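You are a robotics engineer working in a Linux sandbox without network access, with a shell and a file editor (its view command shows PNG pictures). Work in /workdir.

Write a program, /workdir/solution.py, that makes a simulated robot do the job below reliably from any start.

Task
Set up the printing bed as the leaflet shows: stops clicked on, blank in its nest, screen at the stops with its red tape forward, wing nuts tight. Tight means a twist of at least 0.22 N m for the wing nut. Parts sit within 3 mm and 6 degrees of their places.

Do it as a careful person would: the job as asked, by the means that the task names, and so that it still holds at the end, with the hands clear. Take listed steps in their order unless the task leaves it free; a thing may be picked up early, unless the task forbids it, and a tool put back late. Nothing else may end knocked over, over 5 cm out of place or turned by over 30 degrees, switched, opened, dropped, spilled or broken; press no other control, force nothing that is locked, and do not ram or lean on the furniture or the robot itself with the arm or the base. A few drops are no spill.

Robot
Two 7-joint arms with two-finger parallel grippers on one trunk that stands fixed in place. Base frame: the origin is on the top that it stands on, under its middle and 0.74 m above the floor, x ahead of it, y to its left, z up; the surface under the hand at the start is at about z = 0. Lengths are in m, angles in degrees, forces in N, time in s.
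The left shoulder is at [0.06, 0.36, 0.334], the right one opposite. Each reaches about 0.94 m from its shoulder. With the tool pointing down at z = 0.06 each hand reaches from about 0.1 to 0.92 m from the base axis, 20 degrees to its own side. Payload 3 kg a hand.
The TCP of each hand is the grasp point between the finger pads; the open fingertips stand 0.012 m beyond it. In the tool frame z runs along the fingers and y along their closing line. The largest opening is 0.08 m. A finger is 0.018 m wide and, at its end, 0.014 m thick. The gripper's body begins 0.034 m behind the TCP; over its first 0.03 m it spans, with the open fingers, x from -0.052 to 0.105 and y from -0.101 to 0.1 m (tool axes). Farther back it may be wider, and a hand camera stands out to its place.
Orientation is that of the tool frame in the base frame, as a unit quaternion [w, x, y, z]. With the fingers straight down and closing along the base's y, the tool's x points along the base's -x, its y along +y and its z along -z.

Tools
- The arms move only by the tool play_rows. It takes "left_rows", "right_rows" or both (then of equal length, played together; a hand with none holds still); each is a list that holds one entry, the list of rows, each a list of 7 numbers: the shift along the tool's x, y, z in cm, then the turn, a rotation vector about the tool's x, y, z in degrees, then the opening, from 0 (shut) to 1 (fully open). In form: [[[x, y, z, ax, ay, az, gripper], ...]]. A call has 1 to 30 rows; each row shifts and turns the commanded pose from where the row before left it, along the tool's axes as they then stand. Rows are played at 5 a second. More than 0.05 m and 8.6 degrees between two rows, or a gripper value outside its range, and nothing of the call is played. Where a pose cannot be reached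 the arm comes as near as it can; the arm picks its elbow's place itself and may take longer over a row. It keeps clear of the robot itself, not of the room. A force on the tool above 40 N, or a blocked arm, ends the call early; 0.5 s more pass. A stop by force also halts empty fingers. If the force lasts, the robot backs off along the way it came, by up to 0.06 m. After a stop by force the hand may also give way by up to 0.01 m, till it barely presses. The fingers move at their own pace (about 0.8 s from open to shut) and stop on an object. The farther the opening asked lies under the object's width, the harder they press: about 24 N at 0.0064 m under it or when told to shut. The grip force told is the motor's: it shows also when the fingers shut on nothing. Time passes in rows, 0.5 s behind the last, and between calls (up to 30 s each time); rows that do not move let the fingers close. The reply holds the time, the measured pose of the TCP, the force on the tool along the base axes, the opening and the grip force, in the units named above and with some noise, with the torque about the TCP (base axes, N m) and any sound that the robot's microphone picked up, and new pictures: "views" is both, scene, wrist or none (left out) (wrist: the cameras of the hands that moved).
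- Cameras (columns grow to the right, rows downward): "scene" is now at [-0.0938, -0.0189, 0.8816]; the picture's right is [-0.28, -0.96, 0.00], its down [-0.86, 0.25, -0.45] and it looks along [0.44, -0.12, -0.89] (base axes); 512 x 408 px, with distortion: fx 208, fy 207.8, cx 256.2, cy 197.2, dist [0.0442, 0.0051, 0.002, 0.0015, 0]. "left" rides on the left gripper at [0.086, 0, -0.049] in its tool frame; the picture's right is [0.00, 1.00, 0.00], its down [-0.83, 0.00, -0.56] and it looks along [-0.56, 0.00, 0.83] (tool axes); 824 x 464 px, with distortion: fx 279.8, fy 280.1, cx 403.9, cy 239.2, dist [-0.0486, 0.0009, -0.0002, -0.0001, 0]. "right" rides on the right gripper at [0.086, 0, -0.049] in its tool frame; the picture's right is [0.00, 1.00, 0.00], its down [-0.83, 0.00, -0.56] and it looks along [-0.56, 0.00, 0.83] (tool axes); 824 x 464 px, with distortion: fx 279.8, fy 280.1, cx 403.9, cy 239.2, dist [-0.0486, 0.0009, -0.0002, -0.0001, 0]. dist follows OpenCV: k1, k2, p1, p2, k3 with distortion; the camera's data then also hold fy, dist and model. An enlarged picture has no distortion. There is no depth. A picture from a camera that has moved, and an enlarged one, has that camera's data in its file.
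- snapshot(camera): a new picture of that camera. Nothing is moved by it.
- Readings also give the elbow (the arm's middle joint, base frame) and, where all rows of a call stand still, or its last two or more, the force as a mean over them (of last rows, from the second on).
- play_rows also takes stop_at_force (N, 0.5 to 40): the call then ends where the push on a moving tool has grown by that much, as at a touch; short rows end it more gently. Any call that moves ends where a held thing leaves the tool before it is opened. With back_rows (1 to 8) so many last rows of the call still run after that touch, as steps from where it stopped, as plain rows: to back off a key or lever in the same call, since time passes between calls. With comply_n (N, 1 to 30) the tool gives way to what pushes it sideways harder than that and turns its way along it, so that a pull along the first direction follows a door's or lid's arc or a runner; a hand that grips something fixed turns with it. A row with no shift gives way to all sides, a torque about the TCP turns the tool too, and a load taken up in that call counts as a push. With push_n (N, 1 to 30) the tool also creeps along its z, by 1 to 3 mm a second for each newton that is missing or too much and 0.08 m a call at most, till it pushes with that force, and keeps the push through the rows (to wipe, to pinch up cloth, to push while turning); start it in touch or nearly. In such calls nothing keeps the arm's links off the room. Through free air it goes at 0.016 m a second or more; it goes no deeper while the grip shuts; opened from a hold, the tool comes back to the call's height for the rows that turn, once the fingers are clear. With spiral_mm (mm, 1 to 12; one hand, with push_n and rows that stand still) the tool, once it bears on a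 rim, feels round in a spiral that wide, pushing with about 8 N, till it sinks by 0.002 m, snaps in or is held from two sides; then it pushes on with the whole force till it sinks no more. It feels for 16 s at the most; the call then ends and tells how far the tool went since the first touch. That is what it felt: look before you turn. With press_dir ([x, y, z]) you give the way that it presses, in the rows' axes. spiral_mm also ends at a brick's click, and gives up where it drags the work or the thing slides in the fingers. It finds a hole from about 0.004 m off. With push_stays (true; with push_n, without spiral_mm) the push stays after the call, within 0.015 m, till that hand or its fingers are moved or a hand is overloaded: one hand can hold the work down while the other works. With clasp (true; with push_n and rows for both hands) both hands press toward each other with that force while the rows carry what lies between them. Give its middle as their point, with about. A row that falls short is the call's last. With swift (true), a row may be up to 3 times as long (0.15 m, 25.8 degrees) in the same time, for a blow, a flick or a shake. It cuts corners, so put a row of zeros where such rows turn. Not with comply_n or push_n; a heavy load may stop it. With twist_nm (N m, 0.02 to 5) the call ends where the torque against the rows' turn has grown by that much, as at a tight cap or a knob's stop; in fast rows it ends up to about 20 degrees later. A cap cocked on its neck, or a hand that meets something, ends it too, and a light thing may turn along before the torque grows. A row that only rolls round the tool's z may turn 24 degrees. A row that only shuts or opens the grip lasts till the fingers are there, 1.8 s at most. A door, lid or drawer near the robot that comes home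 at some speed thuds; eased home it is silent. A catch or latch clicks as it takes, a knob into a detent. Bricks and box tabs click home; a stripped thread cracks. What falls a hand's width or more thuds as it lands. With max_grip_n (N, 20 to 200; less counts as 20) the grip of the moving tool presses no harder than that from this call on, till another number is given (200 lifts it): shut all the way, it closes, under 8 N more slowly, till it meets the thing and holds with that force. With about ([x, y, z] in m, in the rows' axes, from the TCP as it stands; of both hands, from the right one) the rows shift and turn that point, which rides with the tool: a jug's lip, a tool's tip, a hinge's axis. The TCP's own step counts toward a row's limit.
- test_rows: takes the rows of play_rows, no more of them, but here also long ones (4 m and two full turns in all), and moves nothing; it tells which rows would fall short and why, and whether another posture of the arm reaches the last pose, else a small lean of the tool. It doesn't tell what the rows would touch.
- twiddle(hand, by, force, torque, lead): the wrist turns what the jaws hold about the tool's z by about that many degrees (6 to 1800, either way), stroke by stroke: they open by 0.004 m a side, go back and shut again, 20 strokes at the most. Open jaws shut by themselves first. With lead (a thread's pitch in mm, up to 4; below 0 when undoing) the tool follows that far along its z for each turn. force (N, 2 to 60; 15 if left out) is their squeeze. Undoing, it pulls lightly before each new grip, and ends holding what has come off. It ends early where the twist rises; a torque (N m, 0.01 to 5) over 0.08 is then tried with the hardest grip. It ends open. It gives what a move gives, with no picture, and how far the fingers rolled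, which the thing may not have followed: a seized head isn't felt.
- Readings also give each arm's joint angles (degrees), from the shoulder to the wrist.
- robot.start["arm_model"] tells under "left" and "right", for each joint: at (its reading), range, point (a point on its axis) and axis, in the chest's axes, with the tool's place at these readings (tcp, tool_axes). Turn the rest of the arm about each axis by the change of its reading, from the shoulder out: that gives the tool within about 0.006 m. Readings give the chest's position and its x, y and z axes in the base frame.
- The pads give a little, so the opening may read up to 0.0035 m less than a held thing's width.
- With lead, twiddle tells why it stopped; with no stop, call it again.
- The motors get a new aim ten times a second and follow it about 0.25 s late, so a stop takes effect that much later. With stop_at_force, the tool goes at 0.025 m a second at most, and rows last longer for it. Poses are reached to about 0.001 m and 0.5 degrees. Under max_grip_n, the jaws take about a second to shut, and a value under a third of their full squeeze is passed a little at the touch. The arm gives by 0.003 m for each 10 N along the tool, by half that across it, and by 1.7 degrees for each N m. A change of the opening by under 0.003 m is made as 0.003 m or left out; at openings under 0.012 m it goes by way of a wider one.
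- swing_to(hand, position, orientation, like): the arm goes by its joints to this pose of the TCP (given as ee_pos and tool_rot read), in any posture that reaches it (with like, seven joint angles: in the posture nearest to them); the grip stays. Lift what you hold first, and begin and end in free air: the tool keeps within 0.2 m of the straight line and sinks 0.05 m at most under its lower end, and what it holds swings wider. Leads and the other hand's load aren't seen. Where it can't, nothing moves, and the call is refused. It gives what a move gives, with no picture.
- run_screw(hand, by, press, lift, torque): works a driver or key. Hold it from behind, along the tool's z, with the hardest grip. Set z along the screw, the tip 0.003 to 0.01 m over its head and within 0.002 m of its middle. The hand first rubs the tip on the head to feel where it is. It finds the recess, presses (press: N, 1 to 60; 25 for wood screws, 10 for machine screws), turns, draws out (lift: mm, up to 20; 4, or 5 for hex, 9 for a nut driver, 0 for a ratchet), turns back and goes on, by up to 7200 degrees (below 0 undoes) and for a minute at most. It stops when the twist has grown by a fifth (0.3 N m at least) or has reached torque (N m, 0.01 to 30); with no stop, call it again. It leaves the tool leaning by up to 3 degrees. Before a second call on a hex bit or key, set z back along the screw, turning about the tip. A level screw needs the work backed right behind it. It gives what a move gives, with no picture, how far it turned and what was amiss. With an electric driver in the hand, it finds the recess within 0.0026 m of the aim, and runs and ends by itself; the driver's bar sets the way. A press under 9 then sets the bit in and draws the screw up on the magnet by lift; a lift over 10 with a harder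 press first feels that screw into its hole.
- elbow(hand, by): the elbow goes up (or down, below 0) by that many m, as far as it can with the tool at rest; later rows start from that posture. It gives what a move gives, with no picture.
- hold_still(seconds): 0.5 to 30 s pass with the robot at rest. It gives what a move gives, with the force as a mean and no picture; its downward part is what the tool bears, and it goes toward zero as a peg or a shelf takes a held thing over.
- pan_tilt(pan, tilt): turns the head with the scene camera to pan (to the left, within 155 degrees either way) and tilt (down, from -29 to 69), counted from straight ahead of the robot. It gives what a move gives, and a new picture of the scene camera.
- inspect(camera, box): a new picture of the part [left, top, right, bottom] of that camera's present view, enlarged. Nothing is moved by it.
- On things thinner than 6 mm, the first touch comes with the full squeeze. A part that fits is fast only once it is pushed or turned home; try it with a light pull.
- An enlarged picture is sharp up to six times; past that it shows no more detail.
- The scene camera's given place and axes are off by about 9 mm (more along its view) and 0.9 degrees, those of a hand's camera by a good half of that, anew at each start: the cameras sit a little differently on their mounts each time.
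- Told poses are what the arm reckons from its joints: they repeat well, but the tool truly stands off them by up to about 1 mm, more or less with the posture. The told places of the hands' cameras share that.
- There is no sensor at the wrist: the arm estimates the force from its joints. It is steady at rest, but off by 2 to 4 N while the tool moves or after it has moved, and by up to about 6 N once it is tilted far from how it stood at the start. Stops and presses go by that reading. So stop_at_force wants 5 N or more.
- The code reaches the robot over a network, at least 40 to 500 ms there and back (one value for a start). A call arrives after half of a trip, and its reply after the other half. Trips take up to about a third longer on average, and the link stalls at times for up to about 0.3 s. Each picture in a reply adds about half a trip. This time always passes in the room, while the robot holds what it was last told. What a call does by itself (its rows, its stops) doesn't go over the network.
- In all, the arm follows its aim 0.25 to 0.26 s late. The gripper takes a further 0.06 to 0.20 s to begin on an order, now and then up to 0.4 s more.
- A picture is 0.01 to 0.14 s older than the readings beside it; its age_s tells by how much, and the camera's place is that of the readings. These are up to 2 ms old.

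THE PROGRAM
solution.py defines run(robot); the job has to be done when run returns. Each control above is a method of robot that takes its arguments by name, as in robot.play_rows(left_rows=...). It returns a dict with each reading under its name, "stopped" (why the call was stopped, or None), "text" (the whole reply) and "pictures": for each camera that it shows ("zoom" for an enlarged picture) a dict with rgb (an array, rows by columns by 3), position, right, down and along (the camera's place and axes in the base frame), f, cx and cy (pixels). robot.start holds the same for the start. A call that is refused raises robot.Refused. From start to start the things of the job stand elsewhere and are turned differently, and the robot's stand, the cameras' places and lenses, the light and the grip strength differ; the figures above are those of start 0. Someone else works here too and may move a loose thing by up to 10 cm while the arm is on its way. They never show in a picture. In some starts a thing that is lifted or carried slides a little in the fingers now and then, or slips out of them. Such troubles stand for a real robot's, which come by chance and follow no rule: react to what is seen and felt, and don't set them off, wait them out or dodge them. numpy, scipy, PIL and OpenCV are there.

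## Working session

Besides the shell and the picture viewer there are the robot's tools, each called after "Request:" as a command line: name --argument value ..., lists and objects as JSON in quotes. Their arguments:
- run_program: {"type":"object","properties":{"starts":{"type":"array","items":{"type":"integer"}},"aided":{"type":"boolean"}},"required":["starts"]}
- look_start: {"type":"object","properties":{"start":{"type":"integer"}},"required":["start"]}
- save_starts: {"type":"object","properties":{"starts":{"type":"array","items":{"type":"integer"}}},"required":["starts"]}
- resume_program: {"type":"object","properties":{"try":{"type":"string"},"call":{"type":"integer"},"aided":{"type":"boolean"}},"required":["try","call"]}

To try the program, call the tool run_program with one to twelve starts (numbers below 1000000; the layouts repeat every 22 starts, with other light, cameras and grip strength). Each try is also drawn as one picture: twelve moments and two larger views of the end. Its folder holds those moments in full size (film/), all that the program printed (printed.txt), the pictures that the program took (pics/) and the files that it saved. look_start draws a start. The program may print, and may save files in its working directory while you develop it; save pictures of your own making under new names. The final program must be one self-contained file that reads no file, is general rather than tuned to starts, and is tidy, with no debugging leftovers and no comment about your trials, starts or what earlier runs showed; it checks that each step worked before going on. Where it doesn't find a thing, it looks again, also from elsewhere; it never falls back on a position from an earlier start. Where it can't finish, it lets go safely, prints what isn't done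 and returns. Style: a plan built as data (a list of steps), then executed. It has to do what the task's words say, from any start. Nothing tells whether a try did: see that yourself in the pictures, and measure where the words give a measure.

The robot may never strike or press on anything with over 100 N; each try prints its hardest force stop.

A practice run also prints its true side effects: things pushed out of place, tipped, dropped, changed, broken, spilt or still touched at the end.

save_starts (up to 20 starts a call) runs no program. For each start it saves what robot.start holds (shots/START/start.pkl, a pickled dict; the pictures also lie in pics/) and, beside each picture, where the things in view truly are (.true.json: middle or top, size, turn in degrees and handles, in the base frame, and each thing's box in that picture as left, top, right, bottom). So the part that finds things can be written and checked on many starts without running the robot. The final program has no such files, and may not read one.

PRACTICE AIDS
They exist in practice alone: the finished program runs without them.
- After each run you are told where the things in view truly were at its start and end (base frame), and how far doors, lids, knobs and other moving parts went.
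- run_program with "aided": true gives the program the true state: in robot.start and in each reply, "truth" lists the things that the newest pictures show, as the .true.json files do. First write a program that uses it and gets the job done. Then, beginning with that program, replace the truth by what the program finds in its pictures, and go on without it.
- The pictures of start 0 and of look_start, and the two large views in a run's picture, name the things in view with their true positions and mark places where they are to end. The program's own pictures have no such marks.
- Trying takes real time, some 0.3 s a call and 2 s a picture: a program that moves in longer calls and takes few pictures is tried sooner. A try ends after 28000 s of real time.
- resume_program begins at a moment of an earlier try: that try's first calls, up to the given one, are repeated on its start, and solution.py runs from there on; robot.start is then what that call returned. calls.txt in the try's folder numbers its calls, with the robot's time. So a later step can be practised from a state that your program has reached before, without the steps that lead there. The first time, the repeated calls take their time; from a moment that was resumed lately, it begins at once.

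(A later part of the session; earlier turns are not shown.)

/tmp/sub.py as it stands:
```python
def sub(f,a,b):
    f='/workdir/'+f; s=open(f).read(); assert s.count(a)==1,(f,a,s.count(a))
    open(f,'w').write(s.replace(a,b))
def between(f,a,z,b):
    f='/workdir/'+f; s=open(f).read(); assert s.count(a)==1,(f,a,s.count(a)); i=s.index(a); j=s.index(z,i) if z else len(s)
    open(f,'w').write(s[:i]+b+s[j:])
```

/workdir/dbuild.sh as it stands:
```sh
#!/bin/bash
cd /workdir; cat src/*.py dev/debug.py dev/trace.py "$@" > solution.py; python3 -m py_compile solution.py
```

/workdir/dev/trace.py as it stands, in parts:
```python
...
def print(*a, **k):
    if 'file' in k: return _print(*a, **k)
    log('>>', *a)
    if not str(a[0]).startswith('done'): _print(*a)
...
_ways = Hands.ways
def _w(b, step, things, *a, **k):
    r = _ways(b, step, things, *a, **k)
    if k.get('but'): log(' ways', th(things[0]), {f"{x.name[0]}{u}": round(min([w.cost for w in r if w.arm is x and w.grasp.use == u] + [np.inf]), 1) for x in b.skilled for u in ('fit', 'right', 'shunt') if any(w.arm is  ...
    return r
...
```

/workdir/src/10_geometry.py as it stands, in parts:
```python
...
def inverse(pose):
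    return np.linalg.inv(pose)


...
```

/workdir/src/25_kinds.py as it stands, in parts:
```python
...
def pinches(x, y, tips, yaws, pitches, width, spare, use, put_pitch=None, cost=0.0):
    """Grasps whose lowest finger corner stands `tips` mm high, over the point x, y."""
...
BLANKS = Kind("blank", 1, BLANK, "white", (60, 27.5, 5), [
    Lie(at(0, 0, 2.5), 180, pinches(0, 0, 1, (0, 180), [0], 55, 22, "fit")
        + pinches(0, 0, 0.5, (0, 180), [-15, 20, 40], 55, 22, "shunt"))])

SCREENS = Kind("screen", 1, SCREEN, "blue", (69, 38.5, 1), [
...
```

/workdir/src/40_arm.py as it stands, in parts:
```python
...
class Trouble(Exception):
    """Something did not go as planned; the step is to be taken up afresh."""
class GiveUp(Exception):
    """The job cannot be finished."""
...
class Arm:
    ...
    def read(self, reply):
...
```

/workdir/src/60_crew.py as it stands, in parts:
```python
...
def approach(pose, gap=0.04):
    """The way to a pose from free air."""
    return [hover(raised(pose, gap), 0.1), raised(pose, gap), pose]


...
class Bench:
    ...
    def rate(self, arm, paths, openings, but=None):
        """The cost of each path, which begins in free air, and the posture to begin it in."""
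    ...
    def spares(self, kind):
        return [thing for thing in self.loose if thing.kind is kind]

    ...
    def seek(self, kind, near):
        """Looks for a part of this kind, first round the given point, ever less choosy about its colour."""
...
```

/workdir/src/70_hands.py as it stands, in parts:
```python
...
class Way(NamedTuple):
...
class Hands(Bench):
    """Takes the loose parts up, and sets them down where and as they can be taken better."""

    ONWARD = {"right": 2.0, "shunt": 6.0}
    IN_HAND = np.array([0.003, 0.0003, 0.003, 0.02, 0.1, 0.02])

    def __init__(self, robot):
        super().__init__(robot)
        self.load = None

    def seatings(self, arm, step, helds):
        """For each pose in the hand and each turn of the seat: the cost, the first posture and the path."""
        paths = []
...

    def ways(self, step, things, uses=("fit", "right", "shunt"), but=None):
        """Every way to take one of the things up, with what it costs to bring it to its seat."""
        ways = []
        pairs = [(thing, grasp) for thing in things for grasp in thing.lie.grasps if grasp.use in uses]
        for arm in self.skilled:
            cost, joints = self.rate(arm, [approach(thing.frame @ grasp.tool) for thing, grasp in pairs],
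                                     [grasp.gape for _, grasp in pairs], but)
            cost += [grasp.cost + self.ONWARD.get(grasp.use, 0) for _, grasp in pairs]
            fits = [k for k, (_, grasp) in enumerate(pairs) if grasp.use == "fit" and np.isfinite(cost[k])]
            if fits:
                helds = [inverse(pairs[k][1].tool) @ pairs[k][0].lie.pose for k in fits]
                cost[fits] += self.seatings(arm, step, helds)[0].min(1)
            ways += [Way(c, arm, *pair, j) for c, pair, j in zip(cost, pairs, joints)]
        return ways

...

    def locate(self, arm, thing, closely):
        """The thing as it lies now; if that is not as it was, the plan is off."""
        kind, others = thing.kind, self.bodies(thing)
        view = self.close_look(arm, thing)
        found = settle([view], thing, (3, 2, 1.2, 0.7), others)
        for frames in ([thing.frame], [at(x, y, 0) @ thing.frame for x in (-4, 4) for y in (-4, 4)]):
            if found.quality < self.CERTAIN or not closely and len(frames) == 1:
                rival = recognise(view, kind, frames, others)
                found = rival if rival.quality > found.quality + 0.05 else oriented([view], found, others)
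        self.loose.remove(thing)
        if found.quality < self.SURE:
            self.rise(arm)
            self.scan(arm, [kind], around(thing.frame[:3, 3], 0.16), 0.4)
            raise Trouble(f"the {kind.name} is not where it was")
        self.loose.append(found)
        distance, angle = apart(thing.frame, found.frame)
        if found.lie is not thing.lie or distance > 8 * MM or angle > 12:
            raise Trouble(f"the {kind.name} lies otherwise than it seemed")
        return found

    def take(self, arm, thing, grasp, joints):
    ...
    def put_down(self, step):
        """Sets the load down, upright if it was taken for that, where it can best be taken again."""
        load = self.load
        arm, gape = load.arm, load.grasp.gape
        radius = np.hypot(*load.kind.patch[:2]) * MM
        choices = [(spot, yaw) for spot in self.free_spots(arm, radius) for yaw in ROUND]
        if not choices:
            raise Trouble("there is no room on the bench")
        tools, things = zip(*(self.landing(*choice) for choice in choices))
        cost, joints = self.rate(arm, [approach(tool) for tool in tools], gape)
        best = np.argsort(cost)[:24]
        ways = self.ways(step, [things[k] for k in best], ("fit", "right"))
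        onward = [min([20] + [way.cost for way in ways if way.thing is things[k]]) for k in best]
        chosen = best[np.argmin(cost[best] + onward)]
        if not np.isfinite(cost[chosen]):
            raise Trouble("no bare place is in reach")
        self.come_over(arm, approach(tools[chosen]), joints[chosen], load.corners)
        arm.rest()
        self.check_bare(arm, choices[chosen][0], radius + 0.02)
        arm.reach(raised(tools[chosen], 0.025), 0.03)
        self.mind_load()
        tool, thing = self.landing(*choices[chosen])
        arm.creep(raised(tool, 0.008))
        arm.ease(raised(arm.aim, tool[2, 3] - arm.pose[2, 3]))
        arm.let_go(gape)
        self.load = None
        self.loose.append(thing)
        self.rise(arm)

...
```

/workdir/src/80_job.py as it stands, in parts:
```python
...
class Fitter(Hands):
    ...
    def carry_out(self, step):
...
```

```bash
cd /workdir && cat src/80_job.py src/90_main.py dev/trace.py dev/debug.py
```

```text
# ---------------------------------------------------------------- the job

class Fitter(Hands):
    """Carries the plan's steps out; `seated` is the pose on the bed of a part whose step is yet to be finished."""

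    NUT_GRIP = 17 * MM
    TIGHT = 0.42  # N m: what the task asks, and more than the torque reading may be off

    def __init__(self, robot):
        super().__init__(robot)
        self.seated, self.working = None, None

    def sight_bed(self, arm, others=()):
        """Makes sure from above that the bed stands where it stood."""
        before, view = self.bed, arm.look()
        if self.refit_bed([view], others) is None and not self.spot_bed(view, around(before[:3, 3], 0.3)):
            self.find_bed()
            raise Trouble("the bed was out of sight")
        if np.any(np.greater(apart(before, self.bed), (0.012, 6))):
            raise Trouble("the bed has shifted")

    def line_up(self, step, yaw):
        """Brings the load over its seat by sight; returns the way in."""
        arm, shape = self.load.arm, self.load.kind.shape
        for _ in range(4):
            poses = arm.pose @ self.load.pose, self.bed @ step.seat @ turn(Z, yaw)
            close = arm.look_at(np.vstack([moved(pose, shape.corners * 1.3) for pose in poses]))
            bed = self.refit_bed([close, arm.look()], [(shape, self.mind_load(close))])
            if bed is None:
                raise Trouble("the bed does not show well")
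            way = way_in(step, bed, yaw, self.load.pose)
            error = step_of(inverse(arm.pose @ self.load.pose) @ way[0] @ self.load.pose)
            arm.creep(way[0])
            if np.hypot(*error[:2]) < 1.2 * MM and np.linalg.norm(error[3:]) < 0.025:
                break
        return way

    def lower(self, step, way):
        """Leads the load into its seat, by feel where it bears on a rim; returns whether it went in."""
        arm = self.load.arm
        seated = way[-1][2, 3] + (step.slack - step.way_in[-1][2]) * MM
        arm.creep(way[1])
        bias = arm.aim @ inverse(arm.pose)
        all(arm.ease(bias @ goal) for goal in way[2:])
        for _ in range(2):
            if arm.pose[2, 3] > seated:
                arm.feel()
        return arm.pose[2, 3] < seated

    def place(self, step):
        load = self.load
        arm = load.arm
        cost, joints, paths = (rated[0] for rated in self.seatings(arm, step, [load.pose]))
        chosen = cost.argmin()
        if not np.isfinite(cost[chosen]):
            load.use = "shunt"
            raise Trouble(f"the {load.kind.name} cannot be seated as it is held")
        self.come_over(arm, paths[chosen], joints[chosen], load.corners)
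        arm.rest()
        self.sight_bed(arm, [(load.kind.shape, self.mind_load())])
        for _ in range(2):
            arm.reach(raised(way_in(step, self.bed, step.turns[chosen], load.pose)[0], 4 * MM), 0.03)
            way = self.line_up(step, step.turns[chosen])
            arm.heard = ""
            if self.lower(step, way) or not arm.ease(raised(arm.aim, way[0][2, 3] - arm.aim[2, 3])):
                self.seated, self.working = inverse(self.bed) @ arm.pose @ load.pose, arm
                self.load = None
                return arm.let_go(step.release * MM)
        self.shunned.append((arm, paths[chosen, -1]))
        raise Trouble(f"the {load.kind.name} does not go in")

    def click(self, step):
        """Presses a stop home with the shut fingertips."""
        arm = self.working
        tips = moved(arm.aim, np.array([[-9, 0, 12], [9, 0, 12]]) * MM)
        lowest = tips[tips[:, 2] < tips[:, 2].min() + 2 * MM].mean(0)
        touch = shift(*moved(self.bed @ step.seat, [0, 0, 10 * MM]) - lowest) @ arm.aim
        proud = max(0, (self.seated - step.seat)[2, 3])
        for _ in range(2):
            if "snap" not in arm.heard:
                arm.reach(raised(arm.aim, max(0, touch[2, 3] + proud + 10 * MM - arm.aim[2, 3])), 0.015)
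                arm.grip(0)
                arm.creep(raised(touch, proud + 3 * MM))
                idle = arm.force[2]
                while "snap" not in arm.heard and arm.force[2] - idle < 31 and arm.aim[2, 3] > touch[2, 3] - 16 * MM:
                    if arm.move(raised(arm.aim, -2 * MM), 1.1 * MM)["stopped"]:
                        break
                arm.move(raised(touch, proud + 8 * MM), 0.01)
        if "snap" not in arm.heard:
            self.confirm(step)
        self.seated = step.seat

    def sight_nut(self, arm, step):
        """The nut on its stud; it may have lagged behind the fingers."""
        nut = self.bed @ self.seated
        view = arm.look_at(moved(nut, NUT.corners * 1.6))
        spread, others = np.array([0.003, 0.003, 0.0015, 0, 0, 0.3]), self.bodies()
        fits = [Fit([view], NUT, nut @ turn(Z, lag), spread, (4, 2.5, 1.2, 0.6), others=others) for lag in (0, 20, 40)]
        if max(fit.quality for fit in fits) < self.CERTAIN:
            fits += [Fit([view], NUT, raised(nut, rise * MM) @ turn(Z, lag), spread, (4, 2.5, 1.2, 0.6), others=others)
                     for lag in range(0, 180, 30) for rise in (-3, 0, 3)]
        fit = max(fits, key=lambda fit: fit.quality)
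        if fit.quality < 0.3:
            if (self.seated - step.seat)[2, 3] > 5 * MM:
                self.seated = None
            raise Trouble("the wing nut does not show on its stud")
        self.seated = inverse(self.bed) @ fit.pose
        return fit.pose

    def stand_over_nut(self, step):
        """Takes an open hand down round the nut; returns the arm and the yaw where its strokes end."""
        nut, rated = self.bed @ self.seated, []
        paths = [[tool_at(nut[:3, 3] + (self.NUT_GRIP + height) * Z, yaw + back)
                  for height, back in ((0.14, 180), (0, 180), (0, 215), (0, 120), (0, 60), (0, 0))] for yaw in ROUND]
        for arm in self.skilled:
            cost, joints = self.rate(arm, paths, step.release * MM)
            rated += zip(cost + 0.3 * (arm is not self.working), joints, paths, itertools.repeat(arm))
        cost, joints, path, arm = min(rated, key=lambda entry: entry[0])
        if not np.isfinite(cost):
            raise Trouble("no hand can turn the wing nut")
        self.come_over(arm, path, joints)
        self.working = arm
        arm.grip(step.release * MM)
        self.sight_bed(arm, [(NUT, nut)])
        self.seated = at(*(step.seat - self.seated)[:2, 3] / MM, 0) @ self.seated
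        arm.reach(tool_at((self.bed @ self.seated)[:3, 3] + (self.NUT_GRIP + 0.025) * Z, yaw_of(path[1])), 0.03)
        return arm, path[-1]

    def screw_down(self, step):
        """Turns the nut by its hub and wings, half a turn a stroke, till it is down and tight."""
        arm, last = self.stand_over_nut(step)
        for _ in range(30):
            nut = self.sight_nut(arm, step)
            down = (self.seated - step.seat)[2, 3] < 2 * MM
            stroke = (yaw_of(nut) + 90 - yaw_of(last) - 35) % 180 + 35
            arm.creep(tool_at(nut[:3, 3] + self.NUT_GRIP * Z, yaw_of(last) + stroke))
            if not arm.reaches([arm.aim @ turn(Z, stroke / 2), arm.aim @ turn(Z, stroke)]):
                self.shunned.append((arm, last))
                raise Trouble("the wrist has no room to turn")
            arm.grip(0)
            tight, turned = self.turn_nut(arm, stroke, gently=down)
            arm.grip(step.release * MM)
            self.seated = raised(self.seated, -turned / 360 * MM) @ turn(Z, -turned)
            if tight and down:
                return
            arm.play(arm.roll(stroke - turned - 180))
        raise Trouble("the wing nut does not come tight")

    def turn_nut(self, arm, stroke, gently):
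        """Rolls the shut hand; returns whether the nut is tight and how far the hand went."""
        if not 10 * MM < arm.width < 16 * MM:
            return False, 0.0
        start, turned = arm.pose, 0.0
        idle = arm.steady_twist() if gently else arm.twist
        for _ in range(30):
            gently |= bool(arm.play(arm.roll(min(10 if gently else 360, stroke - turned), 1 * MM),
                                    **({} if gently else {"twist_nm": 0.5}))["stopped"])
            turned = (yaw_of(start) - yaw_of(arm.pose) + 45) % 360 - 45
            if arm.twist - idle > self.TIGHT - 0.1 and arm.steady_twist() - idle > self.TIGHT or arm.width > 19 * MM:
                return True, turned
            if turned > stroke - 5:
                break
        return False, turned

    def confirm(self, step):
        """Checks by sight that the part sits in its seat; if not, it counts as loose again."""
        arm, kind = self.working, step.kind
        arm.move(raised(arm.aim, max(0, step.seat[2, 3] + 0.06 - arm.aim[2, 3])), 0.02)
        seat = min((step.seat @ turn(Z, yaw) for yaw in step.turns), key=lambda seat: apart(seat, self.seated)[1])
        close = arm.look_at(moved(self.bed @ seat, kind.shape.corners * 1.5))
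        bed = self.refit_bed([close, arm.look()], [(kind.shape, self.bed @ seat)])
        bed = self.bed if bed is None else bed
        spread = np.array([0.003, 0.003, 0.001, 0.02, 0.02, 0.1 if kind.lies[0].period else 0])
        fit = Fit([close], kind.shape, bed @ seat, spread, (3, 2, 1, 0.6), others=self.bodies())
        distance, angle = apart(fit.pose, bed @ seat)
        if fit.quality < 0.35 or distance > 2.2 * MM or angle > 4:
            frame, self.seated = fit.pose @ inverse(kind.lies[0].pose), None
            self.loose.append(Thing(kind, kind.lies[0], flat(*frame[:2, 3], yaw_of(frame), frame[2, 3])))
            raise Trouble(f"the {kind.name} does not sit right")
        self.seated = seat

    def carry_out(self, step):
        for _ in range(30):
            try:
                if self.seated is not None:
                    getattr(self, step.finish)(step)
                    self.mounted.append((step.kind, self.seated))
                    self.built, self.seated = self.built.joined(step.kind.shape, self.seated), None
                    return
                if self.load is None:
                    self.fetch(step)
                elif self.load.use == "fit" and self.load.setbacks < 2:
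                    self.place(step)
                else:
                    self.put_down(step)
            except Trouble as trouble:
                print(f"{step.name}: {trouble}")
                if self.load:
                    self.load.setbacks += 1
        raise GiveUp(f"too many setbacks with the {step.name}")

    def leave(self):
        """Lets go of any load where the bench bears it, and takes the hands clear."""
        if self.load:
            arm = self.load.arm
            arm.move(raised(arm.aim, -moved(arm.aim, self.load.corners)[:, 2].min()), 0.02, stop_at_force=8)
            arm.let_go(self.load.grasp.gape)
        for arm in self.arms:
            try:
                self.park(arm)
            except Trouble as trouble:
                print(trouble)


def run(robot):
    fitter, steps = Fitter(robot), list(PLAN)
    try:
        fitter.survey()
        while steps:
            fitter.carry_out(steps[0])
            print(f"done: {steps.pop(0).name}")
    except (GiveUp, Trouble, robot.Refused) as reason:
        print(f"stopping: {reason}")
        print("not done: " + ", ".join(step.name for step in steps))
    fitter.leave()


# ---- dev only: tracing
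import time as _time
_T = {'t': 0.0, 'truth': [], 'n': 0, 'r0': _time.time()}
def log(*a, **k):
    with open('trace.txt', 'a') as f: print(f"[{_T['t']:6.1f} #{_T['n']}]", *a, **k, file=f)
_print = print
def print(*a, **k):
    if 'file' in k: return _print(*a, **k)
    log('>>', *a)
    if not str(a[0]).startswith('done'): _print(*a)
def fr(p): return f"({p[0,3]*1000:.1f},{p[1,3]*1000:.1f},{p[2,3]*1000:.1f} y{yaw_of(p):.1f})"
def tls(p): return fr(p)[:-1] + f" p{np.degrees(np.arcsin(np.clip(-p[2,0],-1,1))):.0f})"
def th(t): return f"{t.kind.name}/{[l is t.lie for l in t.kind.lies].index(True)}{fr(t.frame)} q{t.quality:.2f}"
_NAMES = {'stop':'register stop','blank':'sign blank','screen':'printing screen','strap':'clamp strap','wing nut':'wing nut','bed':'printing bed'}
def tru(name=None):
    return [(t['name'][-6:], [round(c*1000) for c in t['centre']], round(t['yaw']), round(t.get('tilt',0))) for t in _T['truth'] if t['name'] == _NAMES.get(name) or name is None and t['name'] in _NAMES.values()]
class Spy:
    def __init__(s, r): s.r = r; s.start = r.start; s.Refused = r.Refused
    def __getattr__(s, k):
        f = getattr(s.r, k)
        def call(**kw):
            _T['n'] += 1
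            try: rep = f(**kw)
            except s.r.Refused as e:
                log('REFUSED', k, str(e)[:250]); raise
            _T['t'] = rep.get('time_s', _T['t'])
            if rep.get('truth'): _T['truth'] = true_things(rep)
            if rep.get('stopped'): log('  stopped', k, rep['stopped'][:130])
            if 'since the first' in rep['text']: log('  ', [l for l in rep['text'].split('\n') if 'since the first' in l][0][:120])
            if k == 'test_rows' and 'short' in rep['text']: log('  test', rep['text'][:250])
            elif k != 'test_rows':
                for l in rep['text'].split('\n'):
                    if l.startswith('heard') or 'short' in l: log('  ', l[:200])
            return rep
        return call
def after(cls, name, fn, before=None):
    orig = getattr(cls, name)
    def w(*a, **k):
        if before: before(*a, **k)
        r = orig(*a, **k); fn(r, *a, **k); return r
    setattr(cls, name, w)
def nop(*a, **k): pass
_fits = []
_fi = Fit.__init__
def _fit_init(s, views, shape, pose, *a, **k):
    _fi(s, views, shape, pose, *a, **k); s.views, s.shape, s.start = views, shape, pose; _fits.append(s); del _fits[:-60]
Fit.__init__ = _fit_init
def lastfit(shape, pose=None):
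    c = [f for f in _fits if f.shape is shape and (pose is None or f.pose is pose)]
    return c[-1] if c else None
_lv = [None]
after(Arm, 'view', lambda r, a, p: _lv.__setitem__(0, r))
after(Arm, 'swing', lambda r, a, g, j: log(' swing', a.name, r, tls(g), np.degrees(a.joints).round().astype(int), 'off plan', np.degrees(np.abs(a.joints - j).max()).round()))
after(Bench, 'find_bed', lambda r, b: log('bed', fr(b.bed)))
after(Bench, 'learn_camera', lambda r, b, a: log('camera', a.name, a in b.skilled, ps(a.fix), fr(b.bed)))
_cal = calibrate
def calibrate(v, b, d):
    r = _cal(v, b, d); log(' calibrate', len(v), round(r[2], 2), ps(r[0])); return r
_rec = recognise
def recognise(view, kind, frames, others=()):
    r = _rec(view, kind, frames, others); log('  recognise', th(r)); show(view, [(kind.shape, r.pose)], f'rec{r.quality*100:.0f}'); return r
def _surveyed(r, b):
    log('survey', *[th(t) for t in b.loose], sep='\n    ')
after(Bench, 'survey', _surveyed)
def _located(r, b, a, t, closely):
    log('  located', th(r), tru(t.kind.name))
    if closely: show(_lv[0], [(r.kind.shape, r.pose)], 'pick')
after(Hands, 'locate', _located)
def _take0(b, a, t, g, j): log('TAKE', a.name, th(t), g.use, 'tool', tls(t.frame @ g.tool))
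after(Hands, 'take', nop, _take0)
_ways = Hands.ways
def _w(b, step, things, *a, **k):
    r = _ways(b, step, things, *a, **k)
    if k.get('but'): log(' ways', th(things[0]), {f"{x.name[0]}{u}": round(min([w.cost for w in r if w.arm is x and w.grasp.use == u] + [np.inf]), 1) for x in b.skilled for u in ('fit', 'right', 'shunt') if any(w.arm is x and w.grasp.use == u and np.isfinite(w.cost) for w in r)})
    return r
Hands.ways = _w
after(Arm, 'grip', lambda r, a, o: o == 0 and log('  shut', round(a.width * 1000, 1), tls(a.pose), 'F', a.force))
_ml = Hands.mind_load
def _mind(b, view=None):
    load = b.load; p0 = load.pose
    try: return _ml(b, view)
    finally:
        f = lastfit(load.kind.shape)
        if b.load:
            log('  held', f"q{f.quality:.2f} w{load.arm.width*1000:.1f}", ps(load.pose @ inverse(p0)), f"tilt {load.tilt:.1f}")
            if view is not None or f.quality < 0.5 or apart(load.pose, p0)[0] > 2.5 * MM: show(f.views[0], [(load.kind.shape, f.views[0].tool @ load.pose), (b.built, b.bed)], 'held')
Hands.mind_load = _mind
def _bedfit(r, b, views, *a):
    f = max(_fits[-2:], key=lambda f: f.quality); log('  bed', f"q{f.quality:.2f} n{f.count}", fr(f.pose), ps(inverse(f.start) @ f.pose))
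    if r is None: show(views[-1], [(b.built, f.pose)], 'nobed')
after(Bench, 'refit_bed', _bedfit)
after(Fitter, 'place', nop, lambda b, s: log('PLACE', s.name))
after(Hands, 'put_down', lambda r, b, s: log(' put', th(b.loose[-1]), tru(s.kind.name)), lambda b, s: log('PUT DOWN'))
after(Fitter, 'lower', lambda r, b, s, way: log('  lower', r, ps(inverse(way[-1]) @ b.load.arm.pose), 'F', b.load.arm.force, np.degrees(b.load.arm.joints).round().astype(int)))
after(Arm, 'ease', lambda r, a, g: r or log('  ease blocked', ps(inverse(g) @ a.pose), 'F', a.force))
after(Arm, 'steady_twist', lambda r, a: log('   twist', round(r, 2), round(a.twist, 2), 'w', round(a.width * 1000, 1)))
after(Fitter, 'click', lambda r, b, s: log('  click', b.working.heard))
def _sn(r, b, a, s):
    f = lastfit(NUT, r); n = f.start; log('  nut', f"q{f.quality:.2f}", fr(inverse(b.bed) @ r), np.degrees(a.joints).round().astype(int), [t for t in tru('wing nut') if t[1][2] > 50])
    if f.quality < 0.45: show(f.views[0], [(NUT, r)], 'nut')
after(Fitter, 'sight_nut', _sn)
after(Fitter, 'turn_nut', lambda r, b, a, s, gently: log('  turn', round(s), gently, r[0], round(r[1]), 'w', round(a.width * 1000, 1), 'F', a.force, 'T', a.twist))
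_cf = Fitter.confirm
def _confirm(b, s):
    try: return _cf(b, s)
    finally:
        f = lastfit(s.kind.shape)
        if f: log('  confirm', f"q{f.quality:.2f}", ps(inverse(f.start) @ f.pose), tru(s.kind.name)); show(f.views[0], [(s.kind.shape, f.pose)], 'placed')
Fitter.confirm = _confirm
_ti = Trouble.__init__
def _trouble(s, *a):
    _ti(s, *a); log('TROUBLE', *a, tru())
    if _lv[0] is not None: show(_lv[0], [], 'trouble')
Trouble.__init__ = _trouble
_run = run
def run(robot):
    try: _run(Spy(robot))
    except Exception:
        import traceback; traceback.print_exc(file=__import__('sys').stdout)
    print('END real', round(_time.time() - _T['r0']))


# ---- dev only
import os as _os, pickle as _pickle
np.set_printoptions(precision=2, suppress=True, linewidth=200)
_count = [0]
_names = {id(v): k for k, v in list(globals().items()) if isinstance(v, Shape)}
def _overlay(v, items, gain=1.2):
    im = np.clip(v.rgb * gain, 0, 255).astype(np.uint8)[..., ::-1].copy()
    for k, (shape, pose) in enumerate(items):
        pts, _ = shape.outline(moved(inverse(pose), v.pose[:3, 3]), 5 / v.scale(pose[:3, 3]))
        u = v.project(moved(pose, pts)); u = u[(np.abs(u) < 4000).all(1)]
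        for q in u: cv2.circle(im, tuple((q * 16).astype(int).tolist()), 9, [(0, 255, 255), (0, 255, 0), (255, 0, 255)][k % 3], -1, cv2.LINE_AA, 4)
    return im
def show(v, items, name):
    _count[0] += 1
    cv2.imwrite(f"o{_count[0]:03}_{name}.jpg", _overlay(v, items), [cv2.IMWRITE_JPEG_QUALITY, 88])
def ps(pose):
    s = step_of(pose); return f"{s[:3]*1000} {np.degrees(s[3:])}"
def true_things(reply):
    t = reply["truth"]; return t if isinstance(t, list) else t["things"]
```

```bash
cd /workdir && nproc && free -g && cat dev/t_job.py && cat /tmp/t5.py && cat dev/devlib.py && cat /tmp/all.txt | head -60
```

```text
2
               total        used        free      shared  buff/cache   available
Mem:               3           0           3           0           0           3
Swap:              0           0           0
__name__='x'
exec(open('/workdir/dev/t_land.py').read())
Ss=surveys()
for n in map(int,sys.argv[1:]):
    T=truth(n); rb=Fake(n); b=Fitter(rb); b.skilled=b.arms
    arms,things,land,T=world(n,Ss[n])
    b.land=land; b.bed=[t for t in things if t.kind is BEDS][0].frame; b.loose=[t for t in things if t.kind is not BEDS]
    for step in PLAN:
        for k in range(4):
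            t0=time.time()
            ways=[w for t in b.spares(step.kind) for w in b.ways(step,[t],but=t)]
            w=min(ways,key=lambda w:w.cost); print(n,step.name,w.arm.name,w.grasp.use,round(w.cost,1),round(time.time()-t0,1),end=' | ')
            b.loose.remove(w.thing)
            if w.grasp.use=='fit': break
            w.arm.pose=w.thing.frame@w.grasp.tool; b.load=load=Load(w.arm,w.thing,w.grasp); arm=w.arm
            t0=time.time()
            choices=[(s,y) for s in b.free_spots(arm,np.hypot(*load.kind.patch[:2])*MM) for y in ROUND]
            tools,ths=zip(*(b.landing(*c) for c in choices))
            cost,j=b.rate(arm,[approach(t) for t in tools],load.grasp.gape); best=np.argsort(cost)[:24]
            ways=b.ways(step,[ths[k] for k in best],('fit','right'))
            onward=[min([20]+[x.cost for x in ways if x.thing is ths[k]]) for k in best]
            i=np.argmin(cost[best]+onward); print('put',len(choices)//12,choices[best[i]],round(cost[best[i]],1),round(onward[i],1),round(time.time()-t0,1),end=' | ')
            b.loose.append(ths[best[i]])
        print()
        b.built=b.built.joined(step.kind.shape,step.seat)
__name__='x'
exec(open('/workdir/dev/t_land.py').read())
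Ss=surveys()
for n in range(22):
    T=truth(n); rb=Fake(n); b=Fitter(rb); b.skilled=b.arms
    b.bed=[true_thing(t) for t in T if t['name']=='printing bed'][0].frame
    if n in Ss: b.land=world(n,Ss[n])[2]
    out=[]
    for step in PLAN:
        G=[g for g in step.kind.lies[0].grasps if g.use=='fit']
        if step.kind is STOPS: G=G[::12][:1]+G[12:14]
        helds=[inverse(g.tool)@step.kind.lies[0].pose for g in G]
        r=[]
        for a in b.arms:
            c,j,p=b.seatings(a,step,helds); k=np.unravel_index(c.argmin(),c.shape); r.append((c[k],a.name[0],G[k[0]].pitch,np.degrees(j[k][3])))
        c,a,p,j4=min(r); out.append(f"{c:.1f}{a}{p if p else ''}")
        if step.kind is NUTS:
            nut=b.bed@step.seat
            paths = [[tool_at(nut[:3, 3] + (b.NUT_GRIP + height) * Z, yaw + back) for height, back in ((0.14, 180), (0, 180), (0, 215), (0, 120), (0, 60), (0, 0))] for yaw in ROUND]
            out[-1]+='('+' '.join(f"{b.rate(a,paths,0.048)[0].min():.1f}" for a in b.arms)+')'
        b.built=b.built.joined(step.kind.shape,step.seat)
    print(n,*out)


def lying(x,y,yaw): return flat(x,y,yaw,7.5*MM)@turn(Y,90)@shift(z=-10.5*MM)
def at(x,y,z): return shift(x*MM,y*MM,z*MM)
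def say(tag,r,a): print(tag,'|',(r['stopped'] or '')[:90],'|',a.pose[:3,3]*1000,'F',a.force.round(1),'T',a.torque,'w',round(a.width*1000,2),[l for l in r['text'].split('\n') if not l.startswith(('left','right','chest','head','time','stop'))])
IN_HAND=np.array([.003,.0003,.003,.01,.1,0.01])
class Dev:
    def __init__(s, robot):
        s.robot=robot; s.L,s.R=Arm(robot,'left'),Arm(robot,'right')
        s.T=true_things(robot.start)
        s.park={s.L:tool_at((0.38,0.36,0.62),0),s.R:tool_at((0.38,-0.36,0.62),0)}
        s.room=Room([]); s.on=[]
    def other(s,a): return s.R if a is s.L else s.L
    def go(s,a,path,room=None):
        o=s.other(a)
        if apart(o.pose,s.park[o])[0]>0.02:
            c,j=postures(o,a,s.room,np.array([[s.park[o]]])); o.swing(s.park[o],j[0,c[0].argmin()])
        c,j=postures(a,s.other(a),room or s.room,np.array([path])); k=c[0].argmin()
        ok=a.swing(path[0],j[0,k]); print('go',a.name,round(c[0,k],2),ok,np.degrees(a.joints).round()); return ok
    def best(s,a,poses):
        c,j=postures(a,s.other(a),s.room,np.array([[raised(p,0.13),p] for p in poses])); return c.min(1)
    def calib(s,a,bed):
        views=[]
        c=moved(bed,[0,0.012,0.03])
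        for yaw,pitch in ((0,15),(-80,5),(160*(1 if a is s.R else -1),15),(80,5)):
            t=tool_at((0,0,0),yaw,pitch); cam=t@a.mount
            p=shift(*(c-cam[:3,2]*0.23-cam[:3,3]))@t
            if s.go(a,[p]):
                a.rest(); v=a.look(); a.mount=inverse(a.pose)@v.told; views.append(v)
        bed,a.fix,q=calibrate(views,bed)
        print('calib',a.name,q,ps(bed),ps(a.fix)); s.bed=bed
        return bed
    def true_pose(s,t):
        if t['name']=='wing nut':
            return lying(*t['centre'][:2],t['yaw']-90) if t['tilt']>45 else flat(*t['centre'][:2],t['yaw']+90,t['foot_top_z'][0])
        return flat(*t['centre'][:2],t['yaw'],{'sign blank':0.0145}.get(t['name'],t['centre'][2]))
    def pick(s,a,name,shape,near,grasp,opening,lift=0.15):
        for k in range(3):
            g=near@grasp
            s.go(a,[raised(g,0.14),g]); a.opening=opening; a.move(raised(g,0.06))
            r=s.robot.snapshot(camera=a.name); v0=a.view(r['pictures'][a.name])
            t=min([t for t in true_things(r) if t['name']==name],key=lambda t:np.linalg.norm(np.array(t['centre'])-near[:3,3]))
            part=s.true_pose(t)
            if shape is STOP: part=shift(*part[:3,3])
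            far=apart(part,near); near=part
            if far[0]<0.01 and far[1]<10: break
            print('moved',far); a.move(raised(g,0.14))
        v=a.look_at(moved(part,shape.corners*1.2)); f=Fit([v],shape,part); part=f.pose if shape is not STOP else shift(*f.pose[:3,3]); show(v,[(shape,part)],'pick'); print(name,round(f.quality,2),f.count,ps(inverse(near)@part))
        g=part@grasp; a.move(raised(g,0.015)); a.creep(raised(g,0.007))
        say('down',a.creep(g,stop_at_force=12),a); held=inverse(a.pose)@part; say('grip',a.grip(0),a)
        say('up',a.move(raised(a.aim,lift)),a); say('rest',a.rest(),a)
        return held
    def line_up(s,a,shape,held,seat,gap,n=2):
        for k in range(n):
            v0=a.look(); v=a.look_at(np.vstack([moved(a.pose@held,shape.corners*1.2),moved(s.bed@seat,shape.corners)]))
            f=Fit([v],shape,v.tool@held,IN_HAND,(3,2,1.2,.6,.4),frame=v.tool); print('held',round(f.quality,2),f.count,ps(inverse(v.tool)@f.pose@inverse(held))); held=inverse(v.tool)@f.pose
            b=Fit([v0,v],BED,s.bed,np.array([.005,.005,.0005,0,0,.05]),(3,1.5,.8,.6),others=[(shape,f.pose)]+[(sh,s.bed@p) for sh,p in s.on]); 
            print('bed',round(b.quality,2),b.count,ps(inverse(s.bed)@b.pose))
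            show(v,[(shape,f.pose),(BED,b.pose)],'held')
            target=b.pose@seat
            if shape is STOP: goal=shift(*(target[:3,3]-f.pose[:3,3]))@v.tool
            else: goal=target@inverse(held)
            print('err',ps(inverse(a.pose)@raised(goal,gap+0.004*(n-k))))
            a.creep(raised(goal,gap+0.004*(n-1-k)))
        return held,goal,target
    def check(s,a,shape,target):
        a.move(raised(a.aim,0.05))
        v=a.look_at(moved(target,shape.corners*1.3)); f=Fit([v],shape,target,np.array([0.003,0.003,.001,0.01,0.01,0.1]),(3,2,1,.5),others=[(BED,s.bed)]); print('placed',round(f.quality,2),ps(inverse(target)@f.pose)); show(v,[(shape,f.pose)],'placed')
        a.move(raised(a.aim,0.1))
class Resumed:
    def __init__(s, robot, n=0):
        s.r=robot; st=_pickle.load(open(f'/workdir/shots/{n}/start.pkl','rb'))
        now=robot.hold_still(seconds=0.5)
        pics={c:robot.snapshot(camera=c)['pictures'][c] for c in ('left','right')}
        s.start={**st,**now,'pictures':{**st['pictures'],**pics},'truth':robot.snapshot(camera='scene').get('truth',[])}
    def __getattr__(s,k): return getattr(s.r,k)
def fixof(v): return nudge(np.r_[np.array(v[:3])*MM,np.radians(v[3:])])
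== 0 [0.4846, 0.0167, 0.33] [0.4648, -0.3297, 0.2648] [-16.0, 63.1] [-0.0, 0.0001, 0.3341]
   clamp strap [0.163, -0.073, 0.005] [0.024, 0.06, 0.01] -144.0 0
   clamp strap [0.477, 0.141, 0.005] [0.024, 0.06, 0.01] -77.0 0
   printing bed [0.355, -0.13, 0.037] [0.28, 0.21, 0.074] -90.0 0
   printing leaflet [0.655, -0.19, 0.133] [0.42, 0.193, 0.265] -88.0 0
   printing screen [0.423, -0.454, 0.01] [0.19, 0.13, 0.02] -95.0 0
   register stop [0.221, 0.015, 0.01] [0.018, 0.018, 0.02] -12.0 0
   register stop [0.355, 0.099, 0.01] [0.018, 0.018, 0.02] 99.0 0
   register stop [0.482, 0.203, 0.01] [0.018, 0.018, 0.02] -82.0 0
   sign blank [0.248, 0.138, 0.015] [0.12, 0.055, 0.005] -63.0 0
   wing nut [0.202, -0.206, 0.008] [0.036, 0.015, 0.021] -52.0 90
   wing nut [0.298, -0.373, 0.008] [0.036, 0.015, 0.021] 17.0 90
== 1 [0.5525, 0.0051, 0.3473] [0.4778, -0.4521, 0.3371] [-14.9, 62.0] [-0.0, -0.0001, 0.3341]
   clamp strap [0.282, 0.255, 0.005] [0.024, 0.06, 0.01] -22.0 0
   clamp strap [0.376, 0.178, 0.005] [0.024, 0.06, 0.01] 131.0 0
   printing bed [0.355, -0.13, 0.037] [0.28, 0.21, 0.074] -90.0 0
   printing leaflet [0.642, -0.017, 0.133] [0.42, 0.193, 0.265] -80.0 0
   printing screen [0.438, -0.44, 0.01] [0.19, 0.13, 0.02] -121.0 0
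   register stop [0.381, 0.1, 0.01] [0.018, 0.018, 0.02] -50.0 0
   register stop [0.436, 0.087, 0.01] [0.018, 0.018, 0.02] 101.0 0
   register stop [0.464, 0.184, 0.01] [0.018, 0.018, 0.02] -105.0 0
   sign blank [0.251, 0.137, 0.015] [0.12, 0.055, 0.005] -76.0 0
   wing nut [0.263, -0.373, 0.008] [0.036, 0.015, 0.021] 89.0 90
== 2 [0.5244, 0.0186, 0.3044] [0.4372, -0.3002, 0.3421] [-13.3, 61.5] [-0.0001, 0.0, 0.3341]
   clamp strap [0.44, 0.137, 0.005] [0.024, 0.06, 0.01] 17.0 0
   clamp strap [0.526, 0.092, 0.005] [0.024, 0.06, 0.01] -33.0 0
   printing bed [0.334, -0.082, 0.037] [0.28, 0.21, 0.074] 10.0 0
   printing leaflet [0.679, -0.08, 0.133] [0.42, 0.193, 0.265] -90.0 0
   printing screen [0.394, -0.406, 0.01] [0.19, 0.13, 0.02] 83.0 0
   register stop [0.364, 0.082, 0.01] [0.018, 0.018, 0.02] -88.0 0
   register stop [0.373, 0.125, 0.01] [0.018, 0.018, 0.02] -72.0 0
   register stop [0.5, 0.262, 0.01] [0.018, 0.018, 0.02] 144.0 0
   sign blank [0.257, 0.128, 0.015] [0.12, 0.055, 0.005] -115.0 0
   wing nut [0.183, -0.356, 0.008] [0.036, 0.015, 0.021] -7.0 90
   wing nut [0.258, -0.298, 0.008] [0.036, 0.015, 0.021] 109.0 90
== 3 [0.5574, 0.0533, 0.2614] [0.3965, -0.43, 0.289] [-10.5, 64.6] [-0.0001, -0.0001, 0.334]
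   clamp strap [0.132, -0.036, 0.005] [0.024, 0.06, 0.01] 149.0 0
   clamp strap [0.506, 0.07, 0.005] [0.024, 0.06, 0.01] 84.0 0
   printing bed [0.355, -0.13, 0.037] [0.28, 0.21, 0.074] -90.0 0
   printing leaflet [0.681, -0.096, 0.133] [0.42, 0.193, 0.265] -90.0 0
   printing screen [0.44, -0.422, 0.01] [0.19, 0.13, 0.02] -177.0 0
   register stop [0.274, 0.049, 0.01] [0.018, 0.018, 0.02] -151.0 0
   register stop [0.32, 0.07, 0.01] [0.018, 0.018, 0.02] 177.0 0
   register stop [0.442, 0.107, 0.01] [0.018, 0.018, 0.02] 165.0 0
   sign blank [0.283, 0.164, 0.015] [0.12, 0.055, 0.005] -88.0 0
   wing nut [0.226, -0.49, 0.008] [0.036, 0.015, 0.021] 141.0 90
   wing nut [0.296, -0.363, 0.008] [0.036, 0.015, 0.021] -3.0 90
== 4 [0.5989, 0.0205, 0.3318] [0.4396, -0.5039, 0.3357] [-14.8, 64.9] [-0.0, 0.0, 0.334]
   clamp strap [0.101, 0.059, 0.005] [0.024, 0.06, 0.01] 28.0 0
   clamp strap [0.519, 0.058, 0.005] [0.024, 0.06, 0.01] -173.0 0
   printing bed [0.361, -0.112, 0.037] [0.28, 0.21, 0.074] 86.0 0
   printing leaflet [0.677, -0.127, 0.133] [0.42, 0.193, 0.265] -90.0 0
   printing screen [0.455, -0.428, 0.01] [0.19, 0.13, 0.02] -82.0 0
   register stop [0.343, 0.065, 0.01] [0.018, 0.018, 0.02] 165.0 0
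   register stop [0.349, 0.105, 0.01] [0.018, 0.018, 0.02] -38.0 0
   register stop [0.455, 0.108, 0.01] [0.018, 0.018, 0.02] 148.0 0
   sign blank [0.268, 0.155, 0.015] [0.12, 0.055, 0.005] -105.0 0
   wing nut [0.316, -0.339, 0.008] [0.036, 0.015, 0.021] 100.0 90
== 5 [0.4388, 0.5086, 0.3202] [0.5346, 0.1065, 0.2721] [33.4, 56.2] [0.0001, -0.0002, 0.3341]
   clamp strap [0.42, 0.775, 0.005] [0.024, 0.06, 0.01] 80.0 0
```

```bash
cd /workdir && cat > /tmp/e1.py <<'EOF'
exec(open('/tmp/sub.py').read())
between('src/70_hands.py', '    def ways(self, step, things, uses', '    def locate(self', '''    def handicaps(self, step):
        """For each arm and grasp, what seating the part costs beyond the cheapest way."""
        lie = step.kind.lies[0]
        grasps = [grasp for grasp in lie.grasps if grasp.use == "fit"]
        helds = [inverse(grasp.tool) @ lie.pose for grasp in grasps]
        costs = {(arm, id(grasp)): cost for arm in self.skilled
                 for grasp, cost in zip(grasps, self.seatings(arm, step, helds)[0].min(1))}
        least = min(costs.values())
        if not np.isfinite(least):
            raise GiveUp(f"no hand reaches the place of the {step.name}")
        return {key: cost - least for key, cost in costs.items()}

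    def ways(self, things, handicaps, uses=("fit", "right", "shunt"), but=None):
        """Every way to take one of the things up, with what it costs to bring it to its seat."""
        ways, onward = [], {"right": 2.0, "shunt": 6.0 + 4 * self.detours}
        pairs = [(thing, grasp) for thing in things for grasp in thing.lie.grasps if grasp.use in uses]
        for arm in self.skilled:
            cost, joints = self.rate(arm, [approach(thing.frame @ grasp.tool) for thing, grasp in pairs],
                                     [grasp.gape for _, grasp in pairs], but)
            cost += [grasp.cost + (onward.get(grasp.use) or handicaps[arm, id(grasp)]) for _, grasp in pairs]
            ways += [Way(c, arm, *pair, j) for c, pair, j in zip(cost, pairs, joints)]
        return ways

    def fetch(self, step):
        if not self.spares(step.kind) and not self.seek(step.kind, self.bed[:3, 3]):
            raise GiveUp(f"no {step.kind.name} is to be seen")
        handicaps = self.handicaps(step)
        ways = [way for thing in self.spares(step.kind) for way in self.ways([thing], handicaps, but=thing)]
        way = min(ways, key=lambda way: way.cost)
        if not np.isfinite(way.cost):
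            self.loose.remove(way.thing)
            raise Trouble(f"no hand can take the {step.kind.name} where it lies")
        self.take(way.arm, way.thing, way.grasp, way.joints)

''')
sub('src/70_hands.py', '''    ONWARD = {"right": 2.0, "shunt": 6.0}
''', '')
sub('src/70_hands.py', '''        self.load = None

    def seatings''', '''        self.load, self.detours = None, 0

    def seatings''')
sub('src/70_hands.py', '''self.ways(step, [things[k] for k in best], ("fit", "right"))''', '''self.ways([things[k] for k in best], self.handicaps(step), ("fit", "right"))''')
sub('src/70_hands.py', '''        self.load = None
        self.loose.append(thing)
''', '''        self.load, self.detours = None, self.detours + 1
        self.loose.append(thing)
''')
sub('src/80_job.py', '''    def carry_out(self, step):
        for _ in range(30):''', '''    def carry_out(self, step):
        self.detours = 0
        for _ in range(30):''')
sub('src/25_kinds.py', '''pinches(0, 0, 1, (0, 180), [0], 55, 22, "fit")
        + pinches''', '''pinches(0, 0, 1, (0, 180), [0], 55, 22, "fit")
        + pinches(0, 0, 0.5, (0, 180), [-15, 20], 55, 22, "fit", cost=2)
        + pinches''')
sub('dev/trace.py', '''def _w(b, step, things, *a, **k):
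    r = _ways(b, step, things, *a, **k)''', '''def _w(b, things, *a, **k):
    r = _ways(b, things, *a, **k)''')
sub('dev/t_job.py', 'b.ways(step,[t],but=t)', 'b.ways([t],H,but=t)')
sub('dev/t_job.py', '''            t0=time.time()
            ways=[w''', '''            t0=time.time(); b.detours=k
            try: H=b.handicaps(step)
            except GiveUp as e: print(e); break
            ways=[w''')
sub('dev/t_job.py', "b.ways(step,[ths[k] for k in best],('fit','right'))", "b.ways([ths[k] for k in best],H,('fit','right'))")
EOF
python3 /tmp/e1.py && cat dev/t_land.py dev/load.py && ./dbuild.sh && time python3 dev/t_job.py 5 2
```

```text
exec(open('/workdir/dev/load.py').read())
KN={'printing bed':BEDS,'register stop':STOPS,'sign blank':BLANKS,'printing screen':SCREENS,'clamp strap':STRAPS,'wing nut':NUTS}
def true_thing(t):
    k=KN[t['name']]; x,y=t['centre'][:2]
    if k is BEDS: return Thing(k,k.lies[0],flat(x,y,t['yaw'])@shift(y=-0.012))
    if k is NUTS: return Thing(k,k.lies[1],flat(x,y,t['yaw']-90))
    return Thing(k,k.lies[0],flat(x,y,t['yaw'],0.012*(k is BLANKS)))
def world(n,S):
    T=things_of(S); rb=Fake(n); arms={k:Arm(rb,k) for k in ('left','right')}
    things=[true_thing(t) for t in T if t['name'] in KN]
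    views=[arms[a].view(p) for a,p,_,_ in S]
    return arms,things,Land(views,[(t.kind.shape,t.pose) for t in things]),T
if __name__=='__main__':
  ims=[]
  for n,S in surveys().items():
    arms,things,land,T=world(n,S)
    im=np.zeros((*land.height.shape,3),np.uint8); im[...,1]=np.clip(land.bare*1500,0,200)+(land.bare>0)*40; im[...,2]=np.clip(land.height*800,0,255)
    im[...,0]=(land.walls.distance(land.points+[0,0,.1])<0)*160
    im=cv2.resize(im[::-1,::-1],None,fx=2,fy=2,interpolation=cv2.INTER_NEAREST); cv2.putText(im,str(n),(5,20),0,0.6,(255,255,255)); ims.append(im)
    lf=[t for t in T if t['name']=='printing leaflet'][0]; p=flat(*lf['centre'][:2],lf['yaw'])
    pts=moved(p,[[x,-0.0965+0.193*k,0.265*k] for x in (-.21,0,.21) for k in (0,.25,.5,.75,1)])
    print(n,[np.round(s.corners.min(0)[:2],2) for s in land.walls.solids][::2],land.walls.solids[1].corners.max(0)[1].round(2),(land.gaps(pts[None])[0]*1000).round())
  sheet(ims,3)
import glob,pickle,json,time,sys
for _f in sorted(glob.glob('/workdir/src/[0-8]*.py')): exec(compile(open(_f).read(),_f,'exec'))
np.set_printoptions(precision=3,suppress=True,linewidth=200)
class Fake:
    def __init__(s,n): s.start=pickle.load(open(f'/workdir/shots/{n}/start.pkl','rb'))
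def truth(n):
    th={}
    for c in ['scene','left','right']:
        for t in json.load(open(f'/workdir/shots/{n}/pics/000_{c}.true.json'))['things']: th[(t['name'],tuple(t['centre']))]=t
    return list(th.values())
def surveys():
    out={}
    for f in sorted(glob.glob('/workdir/runs/01[01]_start*/survey.pkl')):
        out[int(f.split('start')[1].split('/')[0])]=pickle.load(open(f,'rb'))
    return dict(sorted(out.items()))
def things_of(S):
    th={}
    for s in S:
        T=s[3] if isinstance(s[3],list) else s[3]['things']
        for t in T: th[(t['name'],tuple(t['centre']))]=t
    return list(th.values())
from PIL import Image
def loadpic(f):
    d=json.load(open(f+'.json')); d['rgb']=np.array(Image.open(f+'.png').convert('RGB')); return d
def overlay(v,items,gain=1.3,crop=None,scale=1,dots=4):
    im=np.clip(v.rgb*gain,0,255).astype(np.uint8)[...,::-1].copy()
    if scale!=1: im=cv2.resize(im,None,fx=scale,fy=scale,interpolation=cv2.INTER_CUBIC)
    cols=[(0,255,255),(0,255,0),(255,0,255),(255,255,0),(0,0,255)]
    allu=[]
    for k,(shape,pose) in enumerate(items):
        pts,_=shape.outline(moved(inverse(pose),v.pose[:3,3]),dots/v.scale(pose[:3,3])/scale)
        u=(v.project(moved(pose,pts))+0.5)*scale-0.5; u=u[(np.abs(u)<4000).all(1)]; allu.append(u)
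        for q in u: cv2.circle(im,tuple((q*16).astype(int).tolist()),9,cols[k%5],-1,cv2.LINE_AA,4)
    if crop:
        c=np.vstack(allu).mean(0).astype(int); im=cv2.copyMakeBorder(im,crop,crop,crop,crop,cv2.BORDER_CONSTANT)
        c=np.clip(c,0,np.array(im.shape[1::-1])-2*crop); im=im[c[1]:c[1]+2*crop,c[0]:c[0]+2*crop]
    return im
def sheet(ims,cols,out='/tmp/m.png'):
    h=max(i.shape[0] for i in ims);w=max(i.shape[1] for i in ims)
    W=np.zeros((h*((len(ims)+cols-1)//cols),w*cols,3),np.uint8)
    for k,i in enumerate(ims): W[k//cols*h:k//cols*h+i.shape[0],k%cols*w:k%cols*w+i.shape[1]]=i
    cv2.imwrite(out,W)
5 side stop left fit 1.5 3.6 | 
5 first front stop left fit 1.3 2.7 | 
5 second front stop left fit 1.6 1.8 | 
5 blank left fit 2.8 0.4 | 
5 screen left fit 2.9 0.5 | 
5 first strap left fit 4.2 0.8 | 
5 second strap left shunt 8.0 0.5 | put 7 (array([0.45 , 0.165, 0.   ]), 270) 1.3 1.6 4.8 | 5 second strap right fit 1.6 0.6 | 
5 first wing nut right right 5.0 1.9 | put 7 (array([0.37 , 0.005, 0.   ]), 180) 1.2 0.7 1.2 | 5 first wing nut left fit 0.7 1.1 | 
no hand reaches the place of the second wing nut

2 side stop left fit 0.5 3.4 | 
2 first front stop left fit 1.7 2.5 | 
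2 second front stop right fit 1.6 1.8 | 
2 blank right fit 2.3 0.5 | 
2 screen right fit 2.9 0.4 | 
2 first strap left fit 1.7 0.8 | 
2 second strap left fit 4.7 0.5 | 
2 first wing nut left right 5.5 1.7 | put 7 (array([0.46 , 0.226, 0.   ]), 0) 1.8 1.2 1.4 | 2 first wing nut left fit 1.2 0.9 | 
2 second wing nut left shunt 15.2 0.7 | put 7 (array([0.46 , 0.226, 0.   ]), 210) 2.4 4.8 1.8 | 2 second wing nut left right 4.8 1.1 | put 7 (array([0.46 , 0.226, 0.   ]), 180) 1.3 0.7 1.5 | 2 second wing nut right fit 0.7 0.5 | 
real	0m41.082s
user	0m40.528s
sys	0m0.628s
```

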